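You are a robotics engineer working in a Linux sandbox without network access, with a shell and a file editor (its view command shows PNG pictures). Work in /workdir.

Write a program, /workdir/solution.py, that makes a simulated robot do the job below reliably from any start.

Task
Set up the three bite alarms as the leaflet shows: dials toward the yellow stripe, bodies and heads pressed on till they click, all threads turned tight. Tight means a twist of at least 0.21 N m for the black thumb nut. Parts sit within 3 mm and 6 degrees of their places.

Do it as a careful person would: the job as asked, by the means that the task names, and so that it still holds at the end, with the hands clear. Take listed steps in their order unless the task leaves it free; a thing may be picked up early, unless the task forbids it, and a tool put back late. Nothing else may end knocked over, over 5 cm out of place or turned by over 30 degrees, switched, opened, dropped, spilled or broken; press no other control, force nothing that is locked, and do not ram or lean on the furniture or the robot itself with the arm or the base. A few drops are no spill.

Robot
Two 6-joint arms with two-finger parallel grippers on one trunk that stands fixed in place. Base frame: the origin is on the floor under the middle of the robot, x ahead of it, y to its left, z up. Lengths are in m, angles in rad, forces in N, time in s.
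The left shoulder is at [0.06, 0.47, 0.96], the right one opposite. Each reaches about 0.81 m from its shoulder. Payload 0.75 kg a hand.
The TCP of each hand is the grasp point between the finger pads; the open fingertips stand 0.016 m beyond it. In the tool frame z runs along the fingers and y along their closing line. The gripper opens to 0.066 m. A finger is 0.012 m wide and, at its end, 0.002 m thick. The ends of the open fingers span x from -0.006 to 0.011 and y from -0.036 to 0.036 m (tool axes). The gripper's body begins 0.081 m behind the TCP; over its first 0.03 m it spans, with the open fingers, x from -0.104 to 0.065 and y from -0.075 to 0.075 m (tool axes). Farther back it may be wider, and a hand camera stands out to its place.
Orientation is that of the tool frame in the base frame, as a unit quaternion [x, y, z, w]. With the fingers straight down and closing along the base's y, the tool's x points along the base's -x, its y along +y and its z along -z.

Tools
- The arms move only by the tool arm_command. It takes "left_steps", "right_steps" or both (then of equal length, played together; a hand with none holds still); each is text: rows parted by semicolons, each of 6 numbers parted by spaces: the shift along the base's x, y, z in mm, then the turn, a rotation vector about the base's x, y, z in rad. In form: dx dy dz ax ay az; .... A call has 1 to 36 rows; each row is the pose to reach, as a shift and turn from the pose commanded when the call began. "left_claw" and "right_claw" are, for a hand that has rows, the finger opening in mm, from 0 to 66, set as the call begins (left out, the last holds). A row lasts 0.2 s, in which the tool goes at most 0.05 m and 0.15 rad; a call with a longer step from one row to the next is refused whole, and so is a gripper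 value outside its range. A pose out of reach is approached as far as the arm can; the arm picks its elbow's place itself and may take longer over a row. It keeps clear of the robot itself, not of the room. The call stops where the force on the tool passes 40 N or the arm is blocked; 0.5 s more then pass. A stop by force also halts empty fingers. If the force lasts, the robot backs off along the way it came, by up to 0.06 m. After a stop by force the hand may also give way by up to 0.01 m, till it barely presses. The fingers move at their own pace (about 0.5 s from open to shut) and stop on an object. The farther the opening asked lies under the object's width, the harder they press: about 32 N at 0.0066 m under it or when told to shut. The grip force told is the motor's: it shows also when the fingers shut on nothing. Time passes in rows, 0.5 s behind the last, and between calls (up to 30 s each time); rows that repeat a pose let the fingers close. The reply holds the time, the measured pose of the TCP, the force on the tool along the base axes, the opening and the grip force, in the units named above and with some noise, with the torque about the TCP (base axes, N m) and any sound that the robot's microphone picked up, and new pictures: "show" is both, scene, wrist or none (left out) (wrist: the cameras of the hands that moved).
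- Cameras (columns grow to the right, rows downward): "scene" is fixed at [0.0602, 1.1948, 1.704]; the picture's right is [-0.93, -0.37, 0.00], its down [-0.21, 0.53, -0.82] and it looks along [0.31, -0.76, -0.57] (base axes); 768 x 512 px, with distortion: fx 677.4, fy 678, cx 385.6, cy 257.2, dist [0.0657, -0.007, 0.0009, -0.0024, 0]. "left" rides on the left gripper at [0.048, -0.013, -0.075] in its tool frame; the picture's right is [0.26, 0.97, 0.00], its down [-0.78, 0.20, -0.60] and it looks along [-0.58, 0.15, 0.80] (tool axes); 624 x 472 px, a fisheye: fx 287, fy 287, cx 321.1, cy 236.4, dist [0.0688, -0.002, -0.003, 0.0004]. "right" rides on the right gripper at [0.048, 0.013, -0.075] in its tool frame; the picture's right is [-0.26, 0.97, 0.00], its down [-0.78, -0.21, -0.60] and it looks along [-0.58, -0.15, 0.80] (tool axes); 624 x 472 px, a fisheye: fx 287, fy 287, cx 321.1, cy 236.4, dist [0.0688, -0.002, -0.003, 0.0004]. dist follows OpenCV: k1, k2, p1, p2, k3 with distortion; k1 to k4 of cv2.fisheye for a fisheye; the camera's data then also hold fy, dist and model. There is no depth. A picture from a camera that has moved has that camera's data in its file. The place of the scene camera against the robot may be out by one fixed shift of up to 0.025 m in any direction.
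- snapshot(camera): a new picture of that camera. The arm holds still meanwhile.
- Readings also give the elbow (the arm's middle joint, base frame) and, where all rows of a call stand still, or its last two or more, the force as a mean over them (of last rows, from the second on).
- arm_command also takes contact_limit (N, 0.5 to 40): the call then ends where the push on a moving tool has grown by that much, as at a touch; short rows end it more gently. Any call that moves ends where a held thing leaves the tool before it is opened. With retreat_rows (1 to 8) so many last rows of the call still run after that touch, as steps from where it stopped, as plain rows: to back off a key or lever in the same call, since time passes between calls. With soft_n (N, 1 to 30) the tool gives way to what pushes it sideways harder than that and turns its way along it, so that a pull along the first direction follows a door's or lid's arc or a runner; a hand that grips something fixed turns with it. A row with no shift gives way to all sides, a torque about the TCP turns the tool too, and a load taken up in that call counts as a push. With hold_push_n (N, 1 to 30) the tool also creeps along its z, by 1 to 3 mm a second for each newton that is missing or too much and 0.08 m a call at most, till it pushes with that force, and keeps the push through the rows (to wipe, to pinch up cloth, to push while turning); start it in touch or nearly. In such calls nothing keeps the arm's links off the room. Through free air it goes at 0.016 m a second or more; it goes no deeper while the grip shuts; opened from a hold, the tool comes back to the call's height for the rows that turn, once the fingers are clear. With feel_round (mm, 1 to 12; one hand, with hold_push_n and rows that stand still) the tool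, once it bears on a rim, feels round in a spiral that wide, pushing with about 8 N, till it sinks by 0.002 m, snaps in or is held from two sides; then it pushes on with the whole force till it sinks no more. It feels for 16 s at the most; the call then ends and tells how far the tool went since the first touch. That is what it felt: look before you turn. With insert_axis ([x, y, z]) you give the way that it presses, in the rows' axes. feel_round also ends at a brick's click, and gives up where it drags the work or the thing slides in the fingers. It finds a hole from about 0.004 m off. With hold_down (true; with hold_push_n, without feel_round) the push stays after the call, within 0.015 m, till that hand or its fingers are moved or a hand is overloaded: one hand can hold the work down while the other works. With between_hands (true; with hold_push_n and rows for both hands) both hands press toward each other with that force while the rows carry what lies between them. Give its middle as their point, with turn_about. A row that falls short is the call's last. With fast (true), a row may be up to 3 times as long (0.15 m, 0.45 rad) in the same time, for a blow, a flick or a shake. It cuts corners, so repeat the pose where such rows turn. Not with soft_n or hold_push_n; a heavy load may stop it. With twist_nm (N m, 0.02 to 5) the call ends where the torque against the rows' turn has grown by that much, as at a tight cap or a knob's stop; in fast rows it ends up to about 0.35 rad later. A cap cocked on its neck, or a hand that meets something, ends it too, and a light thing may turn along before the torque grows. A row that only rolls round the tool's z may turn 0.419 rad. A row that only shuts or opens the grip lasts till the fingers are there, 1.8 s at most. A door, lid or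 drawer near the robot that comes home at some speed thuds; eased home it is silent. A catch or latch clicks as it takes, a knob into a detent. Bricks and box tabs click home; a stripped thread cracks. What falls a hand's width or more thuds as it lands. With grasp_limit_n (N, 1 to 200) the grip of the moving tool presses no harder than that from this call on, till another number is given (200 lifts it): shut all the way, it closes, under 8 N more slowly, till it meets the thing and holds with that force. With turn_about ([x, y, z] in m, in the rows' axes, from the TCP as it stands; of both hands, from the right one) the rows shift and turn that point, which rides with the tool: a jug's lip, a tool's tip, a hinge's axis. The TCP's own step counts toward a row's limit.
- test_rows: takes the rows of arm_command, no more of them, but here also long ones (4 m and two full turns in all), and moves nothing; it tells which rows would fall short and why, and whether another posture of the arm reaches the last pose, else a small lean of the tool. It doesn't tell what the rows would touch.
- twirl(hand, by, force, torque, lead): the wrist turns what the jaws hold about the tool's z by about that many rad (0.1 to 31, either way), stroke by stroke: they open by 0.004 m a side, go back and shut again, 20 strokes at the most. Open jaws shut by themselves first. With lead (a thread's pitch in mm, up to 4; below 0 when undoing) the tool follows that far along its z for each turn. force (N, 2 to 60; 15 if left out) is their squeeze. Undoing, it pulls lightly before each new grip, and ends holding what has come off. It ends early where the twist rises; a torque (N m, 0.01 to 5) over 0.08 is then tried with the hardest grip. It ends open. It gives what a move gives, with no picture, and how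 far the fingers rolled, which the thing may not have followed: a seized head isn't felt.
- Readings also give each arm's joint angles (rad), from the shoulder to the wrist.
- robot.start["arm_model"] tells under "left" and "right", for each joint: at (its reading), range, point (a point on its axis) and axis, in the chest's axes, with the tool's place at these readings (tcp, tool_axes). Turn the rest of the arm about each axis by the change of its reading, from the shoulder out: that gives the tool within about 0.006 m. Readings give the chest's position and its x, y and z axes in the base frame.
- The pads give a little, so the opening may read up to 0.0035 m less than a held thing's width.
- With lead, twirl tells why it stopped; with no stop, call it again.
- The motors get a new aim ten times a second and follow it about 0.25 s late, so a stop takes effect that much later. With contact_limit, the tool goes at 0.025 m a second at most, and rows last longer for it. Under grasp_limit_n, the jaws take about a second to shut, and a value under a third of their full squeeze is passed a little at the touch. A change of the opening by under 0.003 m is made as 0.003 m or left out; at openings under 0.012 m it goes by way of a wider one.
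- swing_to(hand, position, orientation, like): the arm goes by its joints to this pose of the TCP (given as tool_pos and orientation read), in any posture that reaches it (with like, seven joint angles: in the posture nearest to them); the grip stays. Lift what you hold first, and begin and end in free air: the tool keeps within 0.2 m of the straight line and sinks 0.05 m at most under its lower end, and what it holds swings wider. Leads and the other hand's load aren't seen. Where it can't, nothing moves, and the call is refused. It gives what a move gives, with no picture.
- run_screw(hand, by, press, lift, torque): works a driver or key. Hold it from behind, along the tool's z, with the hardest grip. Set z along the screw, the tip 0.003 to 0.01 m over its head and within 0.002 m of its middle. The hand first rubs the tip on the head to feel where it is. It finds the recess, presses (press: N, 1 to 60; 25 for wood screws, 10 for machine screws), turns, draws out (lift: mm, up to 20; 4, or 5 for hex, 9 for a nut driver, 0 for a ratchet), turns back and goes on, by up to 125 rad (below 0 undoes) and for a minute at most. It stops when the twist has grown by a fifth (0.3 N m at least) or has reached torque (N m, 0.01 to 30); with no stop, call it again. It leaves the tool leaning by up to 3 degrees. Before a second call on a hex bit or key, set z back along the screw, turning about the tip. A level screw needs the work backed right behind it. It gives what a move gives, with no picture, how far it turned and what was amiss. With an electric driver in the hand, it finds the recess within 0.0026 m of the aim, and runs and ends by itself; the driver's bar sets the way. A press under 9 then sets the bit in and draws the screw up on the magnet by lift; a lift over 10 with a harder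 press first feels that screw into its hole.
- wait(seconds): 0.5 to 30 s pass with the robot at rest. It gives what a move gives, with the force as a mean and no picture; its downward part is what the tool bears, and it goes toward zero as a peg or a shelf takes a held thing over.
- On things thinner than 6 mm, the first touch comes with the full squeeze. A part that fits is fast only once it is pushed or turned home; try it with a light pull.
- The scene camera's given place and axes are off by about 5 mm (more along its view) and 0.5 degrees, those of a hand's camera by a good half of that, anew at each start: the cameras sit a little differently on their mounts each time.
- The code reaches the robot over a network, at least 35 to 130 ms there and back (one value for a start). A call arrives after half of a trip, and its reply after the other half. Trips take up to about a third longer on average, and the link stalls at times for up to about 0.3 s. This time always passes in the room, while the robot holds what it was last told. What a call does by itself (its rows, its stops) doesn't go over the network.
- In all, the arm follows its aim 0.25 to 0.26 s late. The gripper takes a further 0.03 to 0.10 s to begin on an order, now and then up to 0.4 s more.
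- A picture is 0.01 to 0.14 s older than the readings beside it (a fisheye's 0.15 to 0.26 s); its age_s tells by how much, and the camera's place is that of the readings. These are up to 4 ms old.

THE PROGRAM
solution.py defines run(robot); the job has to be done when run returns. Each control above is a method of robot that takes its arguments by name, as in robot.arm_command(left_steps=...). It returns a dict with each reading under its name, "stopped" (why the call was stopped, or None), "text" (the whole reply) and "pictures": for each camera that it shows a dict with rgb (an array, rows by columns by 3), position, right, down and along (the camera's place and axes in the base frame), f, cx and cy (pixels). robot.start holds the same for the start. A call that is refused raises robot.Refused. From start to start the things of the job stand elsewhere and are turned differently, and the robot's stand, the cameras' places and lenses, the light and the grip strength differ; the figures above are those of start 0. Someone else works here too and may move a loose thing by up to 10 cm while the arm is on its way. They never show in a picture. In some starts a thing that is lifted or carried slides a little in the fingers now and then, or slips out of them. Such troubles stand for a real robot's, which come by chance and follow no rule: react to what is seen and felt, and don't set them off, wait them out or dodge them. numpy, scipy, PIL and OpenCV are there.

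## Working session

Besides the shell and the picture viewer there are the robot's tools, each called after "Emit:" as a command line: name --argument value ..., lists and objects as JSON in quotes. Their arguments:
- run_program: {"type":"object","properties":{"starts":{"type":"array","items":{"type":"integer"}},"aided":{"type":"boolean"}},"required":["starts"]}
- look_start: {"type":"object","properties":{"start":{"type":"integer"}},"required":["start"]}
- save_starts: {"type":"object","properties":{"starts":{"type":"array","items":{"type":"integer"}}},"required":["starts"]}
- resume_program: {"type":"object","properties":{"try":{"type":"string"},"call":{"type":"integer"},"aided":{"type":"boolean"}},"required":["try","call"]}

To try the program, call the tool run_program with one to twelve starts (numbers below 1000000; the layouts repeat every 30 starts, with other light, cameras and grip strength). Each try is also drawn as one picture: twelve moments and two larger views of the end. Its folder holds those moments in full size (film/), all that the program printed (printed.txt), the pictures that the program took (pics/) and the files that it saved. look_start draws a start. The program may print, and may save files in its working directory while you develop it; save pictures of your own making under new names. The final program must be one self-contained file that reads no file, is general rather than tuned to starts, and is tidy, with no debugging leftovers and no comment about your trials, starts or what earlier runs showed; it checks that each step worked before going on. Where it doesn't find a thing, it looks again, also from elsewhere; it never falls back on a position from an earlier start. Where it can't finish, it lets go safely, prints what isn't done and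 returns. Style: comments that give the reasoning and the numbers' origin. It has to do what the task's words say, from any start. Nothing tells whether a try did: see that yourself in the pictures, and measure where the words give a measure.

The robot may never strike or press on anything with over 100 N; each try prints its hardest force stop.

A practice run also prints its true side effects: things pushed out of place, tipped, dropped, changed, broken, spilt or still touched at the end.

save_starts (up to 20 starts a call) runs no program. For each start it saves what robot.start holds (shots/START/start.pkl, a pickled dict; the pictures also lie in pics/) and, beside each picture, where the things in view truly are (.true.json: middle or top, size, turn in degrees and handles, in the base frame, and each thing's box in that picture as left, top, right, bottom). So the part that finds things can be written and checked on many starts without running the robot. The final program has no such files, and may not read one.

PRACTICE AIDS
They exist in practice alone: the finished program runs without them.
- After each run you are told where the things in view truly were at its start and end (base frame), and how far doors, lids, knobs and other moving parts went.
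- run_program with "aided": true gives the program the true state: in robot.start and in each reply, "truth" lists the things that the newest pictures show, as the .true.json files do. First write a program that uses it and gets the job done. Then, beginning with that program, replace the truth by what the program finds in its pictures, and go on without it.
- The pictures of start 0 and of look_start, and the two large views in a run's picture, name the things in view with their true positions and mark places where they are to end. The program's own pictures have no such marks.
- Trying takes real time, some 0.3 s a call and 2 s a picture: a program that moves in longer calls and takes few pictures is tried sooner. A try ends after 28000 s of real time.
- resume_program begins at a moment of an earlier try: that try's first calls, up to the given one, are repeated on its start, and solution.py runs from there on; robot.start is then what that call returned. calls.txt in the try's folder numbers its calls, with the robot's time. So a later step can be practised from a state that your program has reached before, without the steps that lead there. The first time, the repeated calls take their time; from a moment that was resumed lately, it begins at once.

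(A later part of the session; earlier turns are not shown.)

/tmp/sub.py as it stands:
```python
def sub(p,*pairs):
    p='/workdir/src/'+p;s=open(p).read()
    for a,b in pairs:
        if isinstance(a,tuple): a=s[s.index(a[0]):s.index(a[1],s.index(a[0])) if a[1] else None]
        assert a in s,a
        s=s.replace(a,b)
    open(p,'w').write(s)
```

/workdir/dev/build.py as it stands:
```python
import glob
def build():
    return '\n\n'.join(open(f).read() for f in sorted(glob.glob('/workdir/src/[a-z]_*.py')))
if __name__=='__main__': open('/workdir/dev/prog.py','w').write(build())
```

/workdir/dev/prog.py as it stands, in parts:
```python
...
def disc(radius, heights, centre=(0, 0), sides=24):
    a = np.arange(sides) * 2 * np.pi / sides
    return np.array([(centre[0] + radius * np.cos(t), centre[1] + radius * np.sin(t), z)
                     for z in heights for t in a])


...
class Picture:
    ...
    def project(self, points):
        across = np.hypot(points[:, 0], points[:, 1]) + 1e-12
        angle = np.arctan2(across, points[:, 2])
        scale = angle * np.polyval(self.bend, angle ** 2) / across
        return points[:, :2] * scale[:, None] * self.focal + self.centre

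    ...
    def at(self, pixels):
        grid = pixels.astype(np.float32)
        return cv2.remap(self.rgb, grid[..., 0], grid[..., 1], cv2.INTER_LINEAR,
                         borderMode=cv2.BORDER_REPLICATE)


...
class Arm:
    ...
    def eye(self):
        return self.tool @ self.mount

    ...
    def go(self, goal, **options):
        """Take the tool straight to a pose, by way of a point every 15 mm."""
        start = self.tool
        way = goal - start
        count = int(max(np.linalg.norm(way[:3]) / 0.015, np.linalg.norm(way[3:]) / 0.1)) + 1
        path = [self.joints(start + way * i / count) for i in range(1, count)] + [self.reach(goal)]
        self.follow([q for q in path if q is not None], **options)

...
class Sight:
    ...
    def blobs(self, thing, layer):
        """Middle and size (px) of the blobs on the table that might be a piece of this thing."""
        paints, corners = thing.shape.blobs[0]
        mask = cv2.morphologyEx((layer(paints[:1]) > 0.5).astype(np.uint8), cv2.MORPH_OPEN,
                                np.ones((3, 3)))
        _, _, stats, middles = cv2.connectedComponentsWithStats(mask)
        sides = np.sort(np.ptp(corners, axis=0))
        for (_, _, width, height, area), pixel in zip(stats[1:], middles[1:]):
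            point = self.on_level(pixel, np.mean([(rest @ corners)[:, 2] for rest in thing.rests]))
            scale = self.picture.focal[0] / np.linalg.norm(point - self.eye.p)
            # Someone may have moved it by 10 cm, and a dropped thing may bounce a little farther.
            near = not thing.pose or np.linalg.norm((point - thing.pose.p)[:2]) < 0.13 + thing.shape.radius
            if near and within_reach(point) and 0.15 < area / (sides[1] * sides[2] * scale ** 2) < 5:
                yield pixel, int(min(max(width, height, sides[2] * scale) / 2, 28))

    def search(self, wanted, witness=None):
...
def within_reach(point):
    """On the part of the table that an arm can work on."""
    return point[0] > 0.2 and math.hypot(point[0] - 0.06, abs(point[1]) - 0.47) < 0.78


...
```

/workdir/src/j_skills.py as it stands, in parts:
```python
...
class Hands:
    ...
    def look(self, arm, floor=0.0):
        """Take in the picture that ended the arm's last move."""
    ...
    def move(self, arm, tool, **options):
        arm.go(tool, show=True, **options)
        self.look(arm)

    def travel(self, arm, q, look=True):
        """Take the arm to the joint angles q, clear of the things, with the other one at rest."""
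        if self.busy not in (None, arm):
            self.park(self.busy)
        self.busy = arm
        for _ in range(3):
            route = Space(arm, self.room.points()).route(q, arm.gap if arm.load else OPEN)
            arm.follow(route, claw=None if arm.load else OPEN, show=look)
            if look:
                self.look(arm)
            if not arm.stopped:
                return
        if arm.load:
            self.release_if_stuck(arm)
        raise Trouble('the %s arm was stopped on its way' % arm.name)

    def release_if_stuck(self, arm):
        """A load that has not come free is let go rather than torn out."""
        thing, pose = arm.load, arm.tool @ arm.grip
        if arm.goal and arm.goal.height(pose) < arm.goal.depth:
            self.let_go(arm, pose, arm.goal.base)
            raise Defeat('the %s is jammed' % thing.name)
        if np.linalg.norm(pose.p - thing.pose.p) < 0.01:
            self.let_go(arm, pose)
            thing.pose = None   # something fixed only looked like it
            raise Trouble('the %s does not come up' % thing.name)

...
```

```bash
cd /workdir; cat src/f_arm.py src/h_looking.py; cat dev/fault.py; grep -n "def disc" -A8 src/*.py
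```

```text
# ---------------------------------------------------------------------------
# One arm: where it truly is, and how to get its soft joints to a pose
# ---------------------------------------------------------------------------

class Trouble(Exception):
    """A step did not work out; the job looks again and goes on from what it sees."""


class Defeat(Exception):
    """Trying again would not help."""


OPEN = 0.066

# Joint stiffness in N m/rad, from the force readings while pressing on the table.
STIFFNESS = np.array([90, 265, 400, 70, 120, 20.])


class Arm:
    """Joint angles q leave out the fixed third reading and turn the same way in both arms.

    `errors` is what the readings miss, learned from the pictures: the joints' offsets (6), the
    sag of shoulder, elbow and wrist (3), shifts of the shoulder (3) and of the fingers (3), and
    a rest (6) that only holds near the posture of the last picture.
    """

    DOUBT = np.r_[0.015, 0.015, 0.015, 0.03, 0.03, 0.07, 0.015, 0.015, 0.015,
                  np.array([4, 4, 12, 3, 3, 3, 1.2, 1.2, 1.2]) * MM, np.full(3, 0.4 * DEG)]

    def __init__(self, robot, name):
        self.robot, self.name = robot, name
        self.side = 1 if name == 'left' else -1
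        self.signs = np.array([-self.side, 1, 1, -self.side, 1, -self.side])
        model = robot.start['arm_model'][name]
        self.shoulder = np.add(robot.start['chest position'], model['point'][1]) - TABLE * EZ
        self.limits = np.delete(model['range'], 2, 0) + (0.01, -0.01)
        self.errors = np.zeros(len(self.DOUBT))
        self.trim = np.zeros(6)   # what this arm's joints trail by beyond `lead`
        self.aim = None           # commanded joints
        self.stopped = self.picture = None   # of the last move
        self.clicks = 0           # heard during this arm's moves
        self.load = None          # the thing in the fingers
        self.grip = None          # its pose in the tool frame
        self.grip_cov = None
        self.goal = None          # the place that it is being mounted in
        self.read(robot.start)
        self.anchor = self.q

    def read(self, reply):
        self.reply = reply
        self.q = np.delete(reply[self.name + '_joint angles'], 2) * self.signs
        self.gap = reply[self.name + '_finger_gap']
        self.twist = reply[self.name + '_moment'][2]
        for line in reply.get('text', '').splitlines():
            self.clicks += line.startswith('heard') and ('snap' in line or 'click' in line)

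    # -- where the tool truly is

    def nearness(self, q):
        """How much of the rest still holds: it fades over about half a radian of joint travel."""
        return math.exp(-np.linalg.norm((q - self.anchor) * (1, 1, 1, 0.5, 0.5, 0.3)) / 0.5)

    @staticmethod
    def bent(q, errors):
        fore = math.sin(q[1] + q[2])
        hand = math.sin(q[1] + q[2] + q[4])
        levers = math.sin(q[1] + CRANK) + fore - 1.5, fore - 0.9, hand - 0.5
        return q + errors[:6] + np.insert(errors[6:9] * levers, (0, 2, 3), 0)

    def tool_at(self, q, errors=None):
        errors = self.errors if errors is None else errors
        tool = linkage(self.bent(q, errors))[0] @ Pose(errors[12:15])
        return tool + (self.shoulder + errors[9:12]) + self.nearness(q) * errors[15:]

    @property
    def tool(self):
        return self.tool_at(self.q)

    @property
    def eye(self):
        return self.tool @ self.mount

    def joints(self, tool):
        """The readings at which the tool is truly at this pose; None if that is out of reach."""
        errors, rest, q = self.errors, np.zeros(6), None
        for _ in range(2):
            true = joints_for((tool + -rest) @ Pose(-errors[12:15]) + -(self.shoulder + errors[9:12]))
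            if true is None:
                return None
            q = 2 * true - self.bent(true - errors[:6], errors) - errors[:6]
            rest = self.nearness(q) * errors[15:]
        return q if (self.limits[:, 0] < q).all() and (q < self.limits[:, 1]).all() else None

    def correct(self, step):
        self.errors = self.errors + step

    def sway(self, point):
        """How the errors shift and turn a point that rides with the tool (6 rows)."""
        tool = self.tool
        held = Pose(tool.inv @ point)
        return np.array([((self.tool_at(self.q, self.errors + 1e-5 * e) @ held) - (tool @ held)) / 1e-5
                         for e in np.eye(len(self.errors))]).T

    # -- moving

    def lead(self, q, ways):
        """How far the aim must be from q for the joints to rest there, coming these ways (-1 to 1).

        Friction and weight in mrad, fitted to moves in free air; the shoulder's grow with reach.
        """
        tool, axes, points = linkage(q)
        sink = -np.cross(axes, tool.p - 0.1 * tool.R[:, 2] - points)[:, 2]
        friction = np.array([2.6, 2.5 + 39 * sink[1], 8.6, 2.6, 3.8, 3.7])
        weight = np.array([0, -1, 20, 0, -3.5, 0]) - np.array([0, 50, 80, 125, 0, 0]) * sink
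        return (friction * ways + weight) * 1e-3 + self.trim

    def swing(self, q):
        """Go to q by the robot's own way.  Only this tells the commanded pose for certain."""
        tool = linkage(q)[0]
        self.read(self.robot.swing_to(
            hand=self.name, position=(tool.p + self.shoulder + TABLE * EZ).tolist(),
            orientation=Rotation.from_matrix(tool.R).as_quat().tolist(),
            like=np.insert(q * self.signs, 2, 0).tolist()))
        self.aim = q

    def send(self, aims, claw=None, show=False, wait=0, rest=2, **options):
        """Stand for `wait` rows, command these joint aims in turn, and stand for `rest` rows."""
        rows, last = [self.aim] * wait, self.aim
        for aim in np.clip(aims, *self.limits.T):
            # Rows stay under the robot's limits of 0.05 m and 0.15 rad; speed also shows as force.
            speeds = [np.linalg.norm((jacobian(q) @ (aim - last)).reshape(2, 3), axis=1) / (0.036, 0.13)
                      for q in np.linspace(last, aim, 5)]
            count = int(max(np.max(speeds), np.abs(aim - last).max() / 0.3)) + 1
            rows += list(np.linspace(last, aim, count + 1)[1:])
            last = aim
        rows += [last] * rest
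        if claw is not None:
            options[self.name + '_claw'] = float(np.clip(claw, 0, OPEN) / MM)
        self.stopped = None
        while rows and not self.stopped:
            batch, rows = rows[:36], rows[36:]
            origin = linkage(self.aim)[0]
            steps = [(linkage(row)[0] - origin) / (MM, MM, MM, 1, 1, 1) for row in batch]
            options[self.name + '_steps'] = ';'.join(' '.join('%.6f' % x for x in step) for step in steps)
            feeling = 'feel_round' in options
            options['show'] = 'wrist' if show and not rows and not feeling else 'none'
            reply = self.robot.arm_command(**options)
            self.read(reply)
            self.aim, self.stopped, pictures = batch[-1], reply['stopped'], reply['pictures']
            if self.stopped or feeling or 'out of reach' in reply['text']:
                # The robot has changed the commanded pose, and rows count from there.
                self.aim, self.stopped = self.q, None if feeling else self.stopped or 'out of reach'
                self.swing(self.neutral)
                if show:
                    pictures = self.robot.snapshot(camera=self.name)['pictures']
            self.picture = pictures.get(self.name)

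    @property
    def neutral(self):
        """The aim that leaves each joint where it is, in the middle of its friction."""
        return self.q + self.lead(self.q, 0)

    def pressing(self, q, force, ways=0):
        """The aim at which the joints, standing at q, press straight down with this force."""
        levers = -jacobian(q)[2]
        # The joints that bear the push have their friction against it.
        ways = np.where(np.abs(levers) > 0.05, np.sign(levers), ways)
        return q + self.lead(q, ways) + force * levers / STIFFNESS

    def follow(self, path, push=None, slow=1, **options):
        """Lead the joints along a list of angles, `slow` rows or more to each, and end with a push."""
        aims, last, ways = [], self.q, np.zeros(6)
        for q in path:
            # A joint with less than 3 mrad to go is left where it is in its friction.
            now = np.where(np.abs(q - last) > 0.003, np.sign(q - last), ways)
            if (now != ways)[1:3].any():
                # Take up the big joints' friction first, or the small ones would run ahead.
                aims.append(last + self.lead(last, now))
            aims += [between + self.lead(between, now) for between in np.linspace(last, q, slow + 1)[1:]]
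            before, last, ways = last, q, now
        if push is not None:
            aims.append(self.pressing(last, push, ways))
        self.send(aims, **options)
        if push is None and not self.stopped:
            # Every call ends about 5 mrad off at random, so the trim is learned slowly.
            short = np.clip(last - self.q, -0.012, 0.012) * (np.abs(last - before) > 0.003)
            self.trim = np.clip(self.trim + 0.15 * short, -0.015, 0.015)

    def reach(self, tool):
        q = self.joints(tool)
        if q is None:
            raise Trouble('a pose is out of the %s arm\'s reach' % self.name)
        return q

    def go(self, goal, **options):
        """Take the tool straight to a pose, by way of a point every 15 mm."""
        start = self.tool
        way = goal - start
        count = int(max(np.linalg.norm(way[:3]) / 0.015, np.linalg.norm(way[3:]) / 0.1)) + 1
        path = [self.joints(start + way * i / count) for i in range(1, count)] + [self.reach(goal)]
        self.follow([q for q in path if q is not None], **options)

    def set_claw(self, gap):
        self.send([self.neutral], claw=gap, rest=5)
class Room:
    """The arms, the things, and the pictures that keep their places known."""

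    def __init__(self, robot):
        self.robot = robot
        self.arms = [Arm(robot, 'left'), Arm(robot, 'right')]
        post, nut, battery = post_shape(), nut_shape(), battery_shape()
        self.plate = Thing('plate', plate_shape())
        self.bar = Thing('bar', bar_shape())
        self.posts = [Thing('post', post, np.pi / 2) for _ in POSTS_Y]
        self.nuts = [Thing('nut', nut, 0.1) for _ in POSTS_Y]
        self.bodies = {c: Thing(c + ' body', body_shape(c), colour=c) for c in PEGS_Y}
        self.batteries = [Thing('battery', battery, np.pi) for _ in PEGS_Y]
        self.heads = {c: Thing(c + ' head', head_shape(c), np.pi, c) for c in PEGS_Y}
        self.things = [self.plate, self.bar, *self.bodies.values(), *self.heads.values(),
                       *self.posts, *self.batteries, *self.nuts]
        self.block = Thing('block', block_shape())
        square = (0, 90, 180, -90)
        for things, heights, widths in (
                (self.posts, (60, 85), dict.fromkeys(square, 16)),
                ([self.bar], [21], {0: 10.5, 180: 10.5}),   # by its middle peg
                (self.nuts, [12.5], dict.fromkeys(range(-90, 91, 15), 30)),
                (self.bodies.values(), (40, 52), {0: 44, 180: 44}),
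                (self.batteries, [38], dict(zip(square, (26.2, 17.5) * 2))),
                (self.heads.values(), [26], dict(zip(square, (44, 32) * 2)))):
            for thing in things:
                thing.grasps = grasps(heights, widths, range(10, 71, 5))
                thing.rescues = grasps(heights[-1:], widths, range(-170, 181, 10))
        for thing in self.bodies.values():
            thing.rescues += grasps([53], {90: 33, -90: 33}, range(-170, 181, 10))   # above the dials
        for thing in self.posts:
            thing.rests, thing.lift = [Pose(0.006 * EZ)], 0.04   # in the block's holes
            thing.risk = 8   # standing free, it tips at 8 degrees
            thing.length = 0.1
        for thing in self.nuts:
            thing.length = 0.0216
        for thing in (self.plate, self.bar):
            thing.lookalikes = [Pose(slide * MM * EY) for slide in (-36, -24, -12, 12, 24, 36)]
        for thing in [*self.bodies.values(), *self.heads.values(), *self.batteries]:
            thing.lookalikes += [upright(0, 0, 0, yaw) for yaw in np.arange(np.pi / 2, thing.period, np.pi)]
            thing.skews = (-28, -21, -14, -7, 7, 14, 21, 28)
        self.belief = Belief(self.arms, self.things)
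        self.sight = None   # the last picture
        for arm in self.arms:
            self.mount_camera(arm, robot.start['pictures'][arm.name])

    def mount_camera(self, arm, data):
        """Balance the camera's colours on the table, and find its true place from the fingers."""
        r, g, b = np.moveaxis(data['rgb'].astype(float), -1, 0)
        wood = (r > g) & (g > b) & (r - b > 0.25 * r) & (r > 70)
        arm.balance = (WOOD / np.median(data['rgb'][wood], 0)).astype(np.float32)
        axes = Rotation.from_matrix(np.array([data['right'], data['down'], data['along']]).T)
        tool = Pose(arm.reply[arm.name + '_tool_pos'],
                    Rotation.from_quat(arm.reply[arm.name + '_orientation']).as_matrix())
        told = Pose(data['position'], axes.as_matrix()).inv @ tool
        picture, outline = Picture(data, arm.balance), finger_outline(arm.gap)
        tries = [Item(outline, told + depth * MM * EZ, spread(3, 0.3), True) for depth in range(-8, 9, 4)]
        for item in tries:
            fit(picture, [item], reach=18)
        arm.mount = max(tries, key=lambda item: item.match).pose.inv

    def place_block(self):
        """The block shows too little against the table; it lies under the two posts, square to them."""
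        a, b = sorted(self.posts, key=lambda post: post.pose.p[1])
        x, y, _ = b.pose.p - a.pose.p
        self.block.pose = upright(*(a.pose.p + b.pose.p)[:2] / 2, 0, math.atan2(-x, y))
        for post in self.posts:
            post.pose = Pose(post.pose.p, self.block.pose.R)
            self.belief.loosen(post, spread(0.5, 1))

    def points(self, without=()):
        """Points on all the things that a hand must keep clear of."""
        return np.vstack([thing.pose @ thing.shape.cloud for thing in self.things + [self.block]
                          if thing.pose and not thing.held and thing not in without] + [-9 * EZ])

    def finished_stand(self):
        """Points on the stand as it will be with everything mounted."""
        parts = [(self.posts[0], y, 8) for y in POSTS_Y] + [(self.bar, 0, 108)]
        for colour, y in PEGS_Y.items():
            parts += [(self.bodies[colour], y, 122), (self.heads[colour], y, 184)]
        return np.vstack([self.plate.pose @ (thing.shape.cloud + np.array([0, y, z]) * MM)
                          for thing, y, z in parts])

    def loose(self):
        return [thing for thing in self.things if not (thing.held or thing.place or thing is self.plate)]

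    def astray(self):
        """The things whose place is not known."""
        return [thing for thing in self.things
                if not thing.pose or (thing.doubted and thing in self.loose())]

    def see(self, arm, floor=0.0):
        """Take in the picture of the arm's last call, and search it for the things gone astray."""
        sight = self.sight = Sight(self, arm, arm.picture)
        self.belief.moved(arm)
        if arm.load:
            sight.check_load(floor)
        known = [thing for thing in self.things if thing.pose and not thing.held]
        marks = [thing for thing in known if not thing.doubted and sight.near(thing)]
        if len(marks) > 1 and min(map(sight.doubt, marks)) > 0.007:
            sight.orient(marks)
        for thing in known:
            sight.check(thing)
            if thing is self.plate and thing.state == 'missed':
                # The plate does not move, so it may be the arm that has lost its bearings.
                sight.orient([thing] + [mark for mark in marks if mark.place])
                sight.check(thing)
        sight.search(self.astray())
        if not self.block.pose and all(post.pose for post in self.posts):
            self.place_block()
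"""Practice only: knocks the first nut off its stud, or plants a false nut in the socket."""
import numpy as np, harness, prog
from prog import *
from harness import note
def lift_off(shift):
    g=Fitter.stroke;done=[]
    def stroke(H,arm,nut,grasps,back,sink,show):
        if done: return g(H,arm,nut,grasps,back,sink,show)
        done.append(1);note('FAULT lifting the nut off')
        home=arm.tool
        arm.go(home+.012*EZ);arm.go(home+np.array(shift));arm.send([arm.aim],claw=.046);arm.go(home)
        return 0
    Fitter.stroke=stroke
def ghost():
    g=Job.bring;done=[]
    def bring(H,things,places):
        if done or things is not H.room.nuts: return g(H,things,places)
        done.append(1);note('FAULT false nut')
        nut=[n for n in things if not n.place][0];arm=H.arms[0]
        post=max(H.room.posts,key=lambda p:p.pose.p[1]);nut.pose=Pose(post.pose.p*(1,1,0)+.008*EZ)
        check=Sight.check
        def fooled(s,t,again=True):
            if t is nut and done==[1]: t.state='seen';t.doubted=False
            else: check(s,t,again)
        Sight.check=fooled
        try: H.take(arm,nut,Grasp(12.5,30,0,70))
        finally: done.append(2)
        return arm,places[0]
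    Job.bring=bring
src/b_shape.py:16:def disc(radius, heights, centre=(0, 0), sides=24):
src/b_shape.py-17-    a = np.arange(sides) * 2 * np.pi / sides
src/b_shape.py-18-    return np.array([(centre[0] + radius * np.cos(t), centre[1] + radius * np.sin(t), z)
src/b_shape.py-19-                     for z in heights for t in a])
src/b_shape.py-20-
src/b_shape.py-21-
src/b_shape.py-22-class Shape:
src/b_shape.py-23-    """A rigid thing, built in mm about the middle of its foot.
src/b_shape.py-24-
```

```bash
cd /workdir; grep -n "WOOD" src/*.py; sed -n 1,75p src/d_vision.py; cat /tmp/sub.py; cat dev/mk.sh
```

```text
src/d_vision.py:5:WOOD = np.array([180., 142., 97.])   # pictures are balanced so that the table reads this
src/h_looking.py:51:        arm.balance = (WOOD / np.median(data['rgb'][wood], 0)).astype(np.float32)
# ---------------------------------------------------------------------------
# Seeing: fit the edges of known shapes to a picture
# ---------------------------------------------------------------------------

WOOD = np.array([180., 142., 97.])   # pictures are balanced so that the table reads this


def ramp(value, low, high):
    return np.clip((value - low) / (high - low), 0, 1)


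def likeness(rgb):
    """How much each balanced colour looks like each of PAINTS (0 to 1, last axis).

    With u = log(r/g) and v = log(b/g), wood lies near (0.2, -0.4), red (1.3, -0.4), green
    (-0.6, -0.8), blue (-0.4, 0.5), orange (0.45, -1.4) and yellow (0.1, -1.0).
    """
    r, g, b = np.moveaxis(rgb + 4, -1, 0)
    u, v = np.log(r / g), np.log(b / g)
    red = ramp(u, 0.48, 0.75) * ramp(v, -0.95, -0.7)
    green = ramp(u, 0.05, -0.2) * ramp(v, -0.1, -0.3)
    blue = ramp(v - u, 0.0, 0.3) * ramp(v, -0.05, 0.15)
    # Glare pales the stripe to the wood's v, but it stays less red.
    yellow = ramp(v + 1.6 * u, -0.22, -0.4) * ramp(u, -0.2, -0.08) * ramp(u, 0.38, 0.3)
    orange = ramp(v, -0.6, -0.85) * ramp(u, 0.12, 0.25) * ramp(u, 0.85, 0.7)
    # Black faces mirror the table a little, so the darkest ones may be brownish.
    top = np.maximum(np.maximum(r, g), b)
    grey = (np.minimum(np.minimum(r, g), b) + 10) / (top + 10)
    black = np.maximum(ramp(top, 105, 65) * ramp(grey, 0.46, 0.62),
                       ramp(top, 75, 55) * ramp(grey, 0.39, 0.48))
    # At a grazing angle they turn as light as mid grey under the sky, or dark brown over the table.
    dull = np.maximum(ramp(top, 165, 130) * ramp(grey, 0.66, 0.76),
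                      ramp(top, 120, 90) * ramp(grey, 0.39, 0.48))
    plain = 1 - np.max([red, green, blue, yellow], 0)
    return np.stack([np.ones_like(r), plain, dull, black, red, green, blue, yellow, orange], -1)


class Picture:
    """A hand camera's picture and its fisheye lens (cv2.fisheye's model)."""

    def __init__(self, data, balance):
        self.rgb = cv2.GaussianBlur(data['rgb'].astype(np.float32), (0, 0), 0.6) * balance
        self.focal = np.array([data['f'], data['fy']])
        self.centre = np.array([data['cx'], data['cy']])
        self.bend = np.r_[np.array(data['dist'])[::-1], 1.0]

    def project(self, points):
        across = np.hypot(points[:, 0], points[:, 1]) + 1e-12
        angle = np.arctan2(across, points[:, 2])
        scale = angle * np.polyval(self.bend, angle ** 2) / across
        return points[:, :2] * scale[:, None] * self.focal + self.centre

    def rays(self, pixels):
        flat = (pixels - self.centre) / self.focal
        angle = radius = np.linalg.norm(flat, axis=1)
        for _ in range(8):
            angle = radius / np.polyval(self.bend, angle ** 2)
        return np.c_[unit(flat) * np.sin(angle)[:, None], np.cos(angle)]

    def shows(self, pixels, margin=4):
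        """Inside the frame and inside the lens's circle (1.13 focal lengths wide)."""
        size = np.array(self.rgb.shape[1::-1])
        return (((pixels > margin) & (pixels < size - 1 - margin)).all(-1)
                & (np.linalg.norm((pixels - self.centre) / self.focal, axis=-1) < 1.12))

    def at(self, pixels):
        grid = pixels.astype(np.float32)
        return cv2.remap(self.rgb, grid[..., 0], grid[..., 1], cv2.INTER_LINEAR,
                         borderMode=cv2.BORDER_REPLICATE)


class Item:
    """A shape expected in a picture.

    Its pose is in the room's frame, or in the camera's if it rides with the
def sub(p,*pairs):
    p='/workdir/src/'+p;s=open(p).read()
    for a,b in pairs:
        if isinstance(a,tuple): a=s[s.index(a[0]):s.index(a[1],s.index(a[0])) if a[1] else None]
        assert a in s,a
        s=s.replace(a,b)
    open(p,'w').write(s)
#!/bin/bash
# mk.sh [checkpoint [until]] : dev solution with the logging harness
cd /workdir; python dev/build.py
cat > solution.py <<F
import sys;sys.path.insert(0,'/workdir/dev')
from harness import main
def run(robot): main(robot,'${1:+/workdir/$1}' or None,'$2' or None)
F
```

```bash
cd /workdir; cat > /tmp/e1.py <<'EOF'
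from sub import sub
sub('g_room.py',
("""            if near and within_reach(point) and 0.15 < area / (sides[1] * sides[2] * scale ** 2) < 5:
                yield pixel, int(min(max(width, height, sides[2] * scale) / 2, 28))
""",
"""            fits = 0.15 < area / (sides[1] * sides[2] * scale ** 2) < 5
            # With any way up allowed, the leaflet's drawings would also pass for a fallen thing.
            if near and fits and within_reach(point) and (not thing.tumbled or self.on_wood(thing, point)):
                yield pixel, int(min(max(width, height, sides[2] * scale) / 2, 28))

    def on_wood(self, thing, point):
        \"\"\"Whether the table shows all round; neighbours and fingers may hide two thirds of it.\"\"\"
        ring = self.picture.project(self.eye.inv @ (point + disc(thing.shape.radius + 0.015, [0])))
        r, _, b = self.picture.at(ring[None])[0].T
        return np.mean((b < 0.68 * r) & (r > 70)) > 0.3   # wood has b = 0.54 r, paper b = r
"""))
sub('j_skills.py',
("""        arm.go(tool, show=True, **options)
        self.look(arm)
""","""        arm.go(tool, show=True, **options)
        self.look(arm)
        self.release_if_stuck(arm)
"""),
("""            if not arm.stopped:
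                return
        if arm.load:
            self.release_if_stuck(arm)
        raise""","""            if not arm.stopped:
                return
            self.release_if_stuck(arm)
        raise"""),
('''        """A load that has not come free is let go rather than torn out."""
        thing, pose = arm.load, arm.tool @ arm.grip
''','''        """After a stop, a load that has not come free is let go rather than torn out."""
        if not (arm.stopped and arm.load):
            return
        thing, pose = arm.load, arm.tool @ arm.grip
'''))
EOF
PYTHONPATH=/tmp python /tmp/e1.py && python dev/build.py && awk 'length>110' dev/prog.py; python -m pyflakes dev/prog.py; cat dev/harness.py | head -80; ls runs | tail -30
```

```text
"""Dev wrapper: counts calls, logs every call and every look, saves checkpoints."""
import pickle, copy, time, io, sys, traceback, os
import numpy as np
import prog
from prog import *
np.set_printoptions(suppress=True,linewidth=200,precision=1)
class Link:
    Refused=Exception
    def __init__(s,robot,n=0): s.r,s.n,s.start,s.calls=robot,n,robot.start,[];s.Refused=getattr(robot,'Refused',Exception);s.wait=0;s.last=robot.start;s.clock=0;s.truth=[];s.known={}
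    def __getattr__(s,name):
        if name.startswith('__'): raise AttributeError(name)
        def call(**k):
            t=time.time();r=getattr(s.r,name)(**k);s.n+=1;s.wait+=time.time()-t
            s.calls.append(dict(n=s.n,name=name,k=k,pics=list(r.get('pictures',{})),r={a:b for a,b in r.items() if a!='pictures'}));s.last=r;s.clock=r.get('clock',s.clock)
            if r.get('truth'): s.truth=r['truth']['things'] if isinstance(r['truth'],dict) else r['truth']
            if 'twist_nm' in k:
                h='left' if 'left_steps' in k else 'right';note('  stroke Mz %.2f gap %.1f'%(r[h+'_moment'][2],r[h+'_finger_gap']*1000),'short' if abs(float(k[h+'_steps'].split()[-1]))<.5 else 'long',(r['stopped'] or '')[:75])
            elif r['stopped'] and 'sank and bears' not in r['stopped']: note('STOP',r['stopped'][:150])
            if 'out of reach' in r['text']: note('REACH',[l[-110:] for l in r['text'].splitlines() if 'out of reach' in l])
            [note('HEARD',l) for l in r['text'].splitlines() if l.startswith('heard')]
            return r
        return call
    def __reduce__(s): return (type(None),())
LINK=None;LOOKS=[];T0=time.time()
def note(*a):
    with open('notes.txt','a') as f: f.write('%3d '%LINK.n+' '.join(str(x) for x in a)+'\n')
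prog.print=lambda *a:(note('PRINT',*a),print(*a))
def mm(v): return np.r_[v[:3]*1000,np.degrees(v[3:])].round(1)
def force(arm): return np.array(arm.reply.get(arm.name+'_mean force',arm.reply[arm.name+'_ft_force']))
def wrapm(cls,name):
    def deco(f):
        g=getattr(cls,name);setattr(cls,name,lambda *a,**k:f(g,*a,**k));return f
    return deco
def truth(room,t,pose):
    '''the true entry nearest to this estimate'''
    key={'post':'post','bar':'bar','nut':'nut','battery':'battery'}.get(t.name,t.name.replace(' ',' alarm '))
    c=[x for x in LINK.truth if x['name'].endswith(key)];m=pose@t.shape.middle+TABLE*EZ
    x=min(c,key=lambda x:np.linalg.norm(m-x['centre']),default=None)
    return x if x and (t.colour or np.linalg.norm(m-x['centre'])<.04) else None
RISE={'post':.064,'bar':.014,'nut':.0085,'battery':.024,'body':.033,'head':.030}
def true_off(H,arm,place):
    t=arm.load;k=t.name.split()[-1];pose=arm.tool@arm.grip;x=truth(H.room,t,pose)
    if not x: return ''
    b=place.base;y0=.1 if H.room.plate.pose.p[1]>.075 else .05
    if b is H.room.plate: seat=np.array([.59,y0,.74])+place.seat.p
    else:
        bx=truth(H.room,b,b.pose) or LINK.known.get(b)
        if not bx: return ''
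        seat=np.array(bx['centre'])-RISE[b.name.split()[-1]]*EZ+turn(((bx['yaw']+90)*DEG if k=='body' else 0)*EZ)@place.seat.p
    off=np.array(x['centre'])-RISE[k]*EZ-seat;est=pose@(RISE[k]*EZ)-place.pose@(RISE[k]*EZ)
    return 'TRUE %s err %s t%s'%((off*1000).round(),((est-off)*1000).round(),x['tilt'])
@wrapm(Room,'see')
def see(g,room,arm,*a,**k):
    before={t:(t.pose,t.doubted) for t in room.things};grip=arm.grip if arm.load else None
    g(room,arm,*a,**k)
    for t,(p,d) in before.items():
        if t.held or not p: continue
        if p and t.pose and np.linalg.norm(t.pose.p-p.p)>.012: note('  MOVED',t.name,p.p*1000,mm(t.pose-p),'%.2f'%t.match)
        elif t.doubted and not d and not t.place: note('  doubt',t.name,'%.2f'%t.match)
    for t in room.things:
        if t.pose and not t.held and t is not room.plate: LINK.known[t]=truth(room,t,t.pose) or LINK.known.get(t)
    if grip:
        d=(arm.grip@Pose(grip.inv@PINCH))-(grip@Pose(grip.inv@PINCH))
        if np.linalg.norm(d[:3])>.003 or angle_of(d)>4 or arm.load.state!='seen': note('  SLID',mm(d),'gap %.1f'%(arm.gap*1000),arm.load.state,'%.2f'%arm.load.match)
    LOOKS.append(dict(n=LINK.n,truth=LINK.truth,arm=arm.name,eye=arm.eye,tool=arm.tool,mount=arm.mount,gap=arm.gap,balance=arm.balance,q=arm.q,errors=arm.errors.copy(),
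        load=room.things.index(arm.load) if arm.load else None,grip=arm.grip,block=room.block.pose,
        things=[(t.name,t.pose,t.held,t.state,t.match) for t in room.things]))
@wrapm(Fitter,'offset')
def offset(g,H,arm,place):
    off=g(H,arm,place);f=sys._getframe(2);note('  '+f.f_code.co_name,*[f.f_locals['attempt'].__name__] if 'attempt' in f.f_locals else (),mm(off),'F',force(arm),'m%.2f'%arm.load.match,'base',place.base.state,'%.2f'%place.base.match,true_off(H,arm,place));return off
@wrapm(Hands,'take')
def take(g,H,arm,thing,grasp):
    note('take',thing.name,arm.name,grasp.heading,grasp.tilt,grasp.height,(thing.pose.p*1000).round());g(H,arm,thing,grasp)
    note('  took gap %.1f'%(arm.gap*1000),mm(arm.grip-grasp.pose.inv),'m%.2f'%thing.match)
@wrapm(Hands,'put_down')
def put_down(g,H,arm,spot):
    t=arm.load;g(H,arm,spot);note('  put',(spot.p*1000).round(),mm(t.pose-spot),t.state,'%.2f'%t.match)
@wrapm(Fitter,'leave')
def leave(g,H,arm,place,**k):
    t=arm.load
039_start113
039_start114
039_start115
039_start116
039_start117
039_start118
039_start119
040_start150
040_start151
040_start152
040_start153
040_start154
040_start155
040_start156
040_start157
040_start158
040_start159
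041_start153
042_start153
043_start153
044_start153
045_start153
046_start112
046_start12
046_start153
046_start19
046_start23
046_start26
047_start153
048_start19
python3.13: No module named pyflakes
```

```bash
cd /workdir; grep -h "STOP\|REACH" runs/03[0-9]_*/notes.txt runs/04*/notes.txt 2>/dev/null | sed 's/^ *[0-9]* //; s/[0-9.-]\+/N/g' | sort | uniq -c | sort -rn | head; ls runs/046_start153 runs/046_start19 | head -60
```

```text
     10 STOP stopped in row N (left hand): the force on the tool passed its limit at N N (the readings are from after the stop); the commanded pose is now the mea
      2 STOP stopped in row N (right hand): the force on the tool passed its limit at N N (the readings are from after the stop); the commanded pose is now the me
      2 STOP stopped in row N (left hand): the held thing left the tool; the commanded pose is now the measured one
      2 REACH ['ed as far as the arm can: row N (row N: joint N at its end (N is at the shoulder); short by N m and N rad)']
      1 STOP stopped in row N (right hand): the held thing left the tool; the commanded pose is now the measured one
      1 STOP stopped in row N (right hand): the force on the tool changed by as much as was asked; the commanded pose now lies on the row's line, as far along as t
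      1 REACH ['f reach, approached as far as the arm can: row N (row N: the arm is stretched; short by N m and N rad)']
runs/046_start153:
calls.txt
cp_013_survey.pkl
cp_030_making_way.pkl
cp_051_left_post.pkl
cp_062_right_post.pkl
cp_073_bar.pkl
cp_176_left_nut.pkl
cp_322_right_nut.pkl
film
film.png
log.pkl
notes.txt
pics
printed.txt
solution.py

runs/046_start19:
calls.txt
cp_013_survey.pkl
cp_023_making_way.pkl
cp_043_left_post.pkl
cp_054_right_post.pkl
cp_067_bar.pkl
cp_168_left_nut.pkl
cp_316_right_nut.pkl
film
film.png
log.pkl
notes.txt
pics
printed.txt
solution.py
```

```bash
cd /workdir; cat > /tmp/e2.py <<'EOF'
from sub import sub
sub('j_skills.py',
("""        if not (arm.stopped and arm.load):
            return
""","""        if not arm.load or arm.stopped in (None, 'out of reach'):
            return
"""))
EOF
PYTHONPATH=/tmp python /tmp/e2.py && python dev/build.py && awk 'length>110' dev/prog.py; cp dev/prog.py /tmp/prog_049.py; cat runs/047_start153/solution.py; cp runs/047_start153/solution.py solution.py; head -c 2500 runs/047_start153/notes.txt
```

```text
import sys;sys.path.insert(0,'/workdir/dev')
import harness, fault
def run(robot):
    fault.lift_off((-0.03, 0, 0.012))
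    harness.main(robot,'/workdir/runs/046_start153/cp_073_bar.pkl','right nut')
 73 == left nut clock 0 real 254 wait 0
 73 take nut right 0 10 12.5 [ 480. -250.   -0.]
 78   took gap 28.4 [-0.5 -0.2 -0.6 -0.2 -1.9 -0. ] m0.88
 82   put [380. -50.   0.] [-1.9  2.8 -0.   0.  -0.1  0.1] seen 0.92
 82 take nut left -30 30 12.5 [378. -47.  -0.]
 87   took gap 28.2 [ 1.9  0.4 -1.9  0.   1.3  0.1] m0.89
 89   enter peck [ 2.5  0.9 14.5  0.  -0.9 -0.8] F [ 5.9 -5.5 13.2] m0.87 base seen 0.75 TRUE [ 3.  2. 15.] err [-1. -1. -0.] t1
 90   enter peck [-2.  -1.1  8.1  0.2  0.3 -0.4] F [-5.1  4.7  4.4] m0.84 base seen 0.84 TRUE [ 0. -1.  8.] err [-2. -0.  1.] t1
 92   sweep 40 30 -100
 95 FAULT lifting the nut off
102 PRINT left nut: the nut is not on its stud
106 FOUND nut [591. 117. 138.] up [-0.  0.  1.] z [0. 0. 1.] m0.14 None True None
118   doubt nut 0.28
118 FOUND nut [781. 394.  15.] up [ 0. -1.  0.] z [-0.  1.  0.] m0.28 None True None
120   doubt nut 0.21
121 FOUND nut [781. 394.  16.] up [ 0. -1.  0.] z [-0.  1.  0.] m0.23 None True None
123   doubt nut 0.20
124 FOUND nut [780. 394.  16.] up [ 0. -1.  0.] z [-0.  1.  0.] m0.26 None True None
126   doubt nut 0.20
127 FOUND nut [780. 394.  15.] up [ 0. -1.  0.] z [-0.  1.  0.] m0.23 None True None
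129   doubt nut 0.19
130 FOUND nut [781. 394.  15.] up [ 0. -1.  0.] z [-0.  1.  0.] m0.23 None True None
131 PRINT left nut: the nut does not stand
132   doubt nut 0.17
133 FOUND nut [780. 394.  15.] up [ 0. -1.  0.] z [-0.  1.  0.] m0.30 None True None
135   doubt nut 0.16
136 FOUND nut [780. 394.  15.] up [ 0. -1.  0.] z [-0.  1.  0.] m0.24 None True None
138   doubt nut 0.21
139 FOUND nut [780. 394.  15.] up [ 0. -1.  0.] z [-0.  1.  0.] m0.28 None True None
141   doubt nut 0.18
142 FOUND nut [780. 394.  15.] up [ 0. -1.  0.] z [-0.  1.  0.] m0.23 None True None
144   doubt nut 0.16
145 FOUND nut [779. 394.  16.] up [ 0. -1.  0.] z [-0.  1.  0.] m0.28 None True None
147   doubt nut 0.15
148 FOUND nut [779. 393.  16.] up [ 0. -1.  0.] z [-0.  1.  0.] m0.27 None True None
149 PRINT left nut: the nut does not stand
150   doubt nut 0.16
151 FOUND nut [779. 393.  16.] up [ 0. -1.  0.] z [-0.  1.  0.] m0.26 None True None
153   doubt nut 0.17
154 FOUND nut [779. 393.  16.] up [ 0. -1.  0.] z [-0.  1.  0.] m0.25 None True None
156   doubt nut 0.18
157 FOUND nut [779. 393.  16.] up [ 0. -1.  0.] z [-0.  1.  0.] m0.26 None True None
159   doubt nut 0.16
160 FOUND nut [779. 393.  16.] up [ 0. -1.  0.] z [-0.  1.  0.] m0.28 None True None
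162   doubt nut 0.17
163 FOUND nut [779. 393.  16.] up [ 0. -1.
```

Emit:
resume_program --try "046_start153" --call 73 --aided true

```text
start 153: the program ran to its end; ended at 819 s after 139 calls; force stops 1, the hardest at 40 N; side effects: none; picture: runs/049_start153/film.png
truly, at the start (base frame, m): square post middle [0.61, -0.218, 0.81], turned -90.0 degrees; square post middle [0.61, -0.282, 0.81], turned -90.0 degrees; buzz bar middle [0.439, 0.049, 0.754], turned -114.0 degrees; alarm battery middle [0.427, -0.232, 0.764], turned -93.0 degrees; alarm battery middle [0.655, -0.337, 0.764], turned -67.0 degrees; alarm battery middle [0.54, -0.382, 0.764], turned -64.0 degrees; black thumb nut middle [0.564, -0.126, 0.748], turned -110.0 degrees; black thumb nut middle [0.566, -0.295, 0.748], turned -72.0 degrees; red alarm body middle [0.464, 0.394, 0.773], turned -72.0 degrees; red alarm head middle [0.538, 0.444, 0.77], turned -106.0 degrees; green alarm body middle [0.442, 0.469, 0.773], turned -75.0 degrees; green alarm head middle [0.63, 0.32, 0.77], turned -67.0 degrees; blue alarm body middle [0.596, 0.219, 0.773], turned -83.0 degrees; blue alarm head middle [0.54, 0.302, 0.77], turned -104.0 degrees
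truly, at the end (base frame, m): square post middle [0.59, -0.02, 0.812], turned 180.0 degrees; square post middle [0.59, 0.12, 0.812], turned -3.0 degrees; buzz bar middle [0.591, 0.05, 0.862], turned -90.0 degrees; alarm battery middle [0.427, -0.232, 0.764], turned -93.0 degrees; black thumb nut middle [0.59, 0.12, 0.87], turned -172.0 degrees; black thumb nut middle [0.566, -0.295, 0.748], turned -72.0 degrees; red alarm body middle [0.464, 0.394, 0.773], turned -72.0 degrees; red alarm head middle [0.538, 0.444, 0.77], turned -106.0 degrees; green alarm body middle [0.442, 0.469, 0.773], turned -75.0 degrees; green alarm head middle [0.63, 0.32, 0.77], turned -67.0 degrees; blue alarm body middle [0.433, 0.255, 0.773], turned -66.0 degrees; blue alarm head middle [0.54, 0.302, 0.77], turned -104.0 degrees; leaflet middle [0.803, 0.414, 0.873], turned -94.0 degrees
left nut: the nut is not on its stud
```

```bash
cd /workdir; cat runs/049_start153/notes.txt | cut -c1-160 | head -90
```

```text
 73 == left nut clock 0 real 5 wait 0
 73 take nut right 0 10 12.5 [ 480. -250.   -0.]
 78   took gap 28.4 [-1.3 -0.3 -0.6  0.1 -1.8  0.1] m0.86
 82   put [380. -50.   0.] [-0.9  0.2 -0.   0.  -0.1  0. ] seen 0.93
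 82 take nut left -30 30 12.5 [379. -50.  -0.]
 87   took gap 28.2 [ 0.6  0.5 -0.6  0.4 -1.  -1.1] m0.89
 89   enter peck [-0.4 -1.   7.8  0.3  0.7  0.2] F [-1.5  0.7  5.6] m0.84 base seen 0.90 TRUE [0. 0. 8.] err [-0. -1.  0.] t0
 91   sweep 40 30 -100
 94 FAULT lifting the nut off
 97 HEARD heard: thud
101 PRINT left nut: the nut is not on its stud
105   MOVED nut [590.2 117.  129.5] [ -91.6   -1.  -131.2    1.8   -1.6  -31.2] 0.88
105 FOUND nut [498. 116.   7.] up [0. 0. 1.] z [-0. -0.  1.] m0.88 seen False ([0.499, 0.118, 0.748], -104.0, 0)
105 take nut left 30 35 12.5 [499. 116.  -2.]
110   took gap 28.2 [-1.5  0.5  2.1 -0.   0.1 -0.1] m0.80
112   enter peck [-1.   0.1  7.2  0.  -0.3  0.1] F [-0.3 -0.1  5.3] m0.83 base seen 0.82 TRUE [-2.  0.  8.] err [ 1.  0. -0.] t1
114   sweep 40 30 -100
118   stroke Mz 0.04 gap 27.9 long 
122   stroke Mz -0.09 gap 28.4 long 
126   stroke Mz 0.12 gap 28.8 long 
128   nut [0.6 0.1 6.5] seen 0.80 0.877 -163.0
130   stroke Mz -0.04 gap 27.9 long 
134   stroke Mz 0.19 gap 28.6 long 
138   stroke Mz 0.12 gap 28.8 long 
140   nut [0.4 0.1 5.2] seen 0.85 0.875 167.0
142   stroke Mz 0.17 gap 27.9 long 
146   stroke Mz -0.12 gap 28.6 long 
150   stroke Mz -0.07 gap 28.8 long 
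152   nut [ 0.2 -0.2  3.8] seen 0.84 0.874 137.0
154   stroke Mz -0.14 gap 28.2 long 
158   stroke Mz 0.15 gap 28.6 long 
162   stroke Mz 0.16 gap 28.8 long 
164   nut [ 0.1 -0.3  2.6] seen 0.85 0.873 107.0
166   stroke Mz 0.15 gap 28.2 long 
170   stroke Mz 0.15 gap 28.4 long 
172   nut [-0.  -0.2  1.4] seen 0.88 0.872 -152.0
174   stroke Mz 0.18 gap 28.8 long 
176   nut [-0.2 -0.2  1.1] seen 0.86 0.871 77.0
178   stroke Mz 0.17 gap 28.2 long 
180   nut [-0.3 -0.2  0.9] seen 0.85 0.871 -53.0
182   stroke Mz 0.14 gap 27.7 long 
184   nut [-0.3 -0.3  0.5] seen 0.91 0.87 -154.0
186   stroke Mz -0.16 gap 0.0 long stopped in row 26 (left hand): the held thing left the tool; the commanded 
189   nut [-0.3 -0.3  0.5] seen 0.89 0.87 -160.0
191   stroke Mz 0.34 gap 28.6 short 
193   nut [-0.3 -0.3  0.3] seen 0.90 0.87 -162.0
195   stroke Mz 0.44 gap 28.8 short 
197   nut [-0.3 -0.3  0.4] seen 0.92 0.87 -169.0
199   stroke Mz 0.17 gap 28.8 short 
201   nut [-0.3 -0.3  0.2] seen 0.90 0.87 -169.0
203   stroke Mz 0.25 gap 26.6 long 
205   nut [-0.2 -0.3  0.3] seen 0.91 0.87 -171.0
207   stroke Mz -0.23 gap 25.3 long stopped in row 14 (left hand): the force on the tool passed its limit at 40
210   nut [-0.2 -0.3  0.4] seen 0.91 0.87 -172.0
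212 == end clock 818 real 867 wait 814
```

```bash
cd /workdir; python dev/build.py; cp dev/prog.py solution.py; cp solution.py /tmp/solution_050.py; rm -rf /tmp/src_050; cp -r src /tmp/src_050; grep -n "open(\|pickle\|truth\|sys\.\|import" solution.py
```

```text
12:import collections
13:import contextlib
14:import functools
15:import itertools
16:import math
18:import cv2
19:import numpy as np
20:from scipy.spatial import ConvexHull
21:from scipy.spatial.transform import Rotation
```

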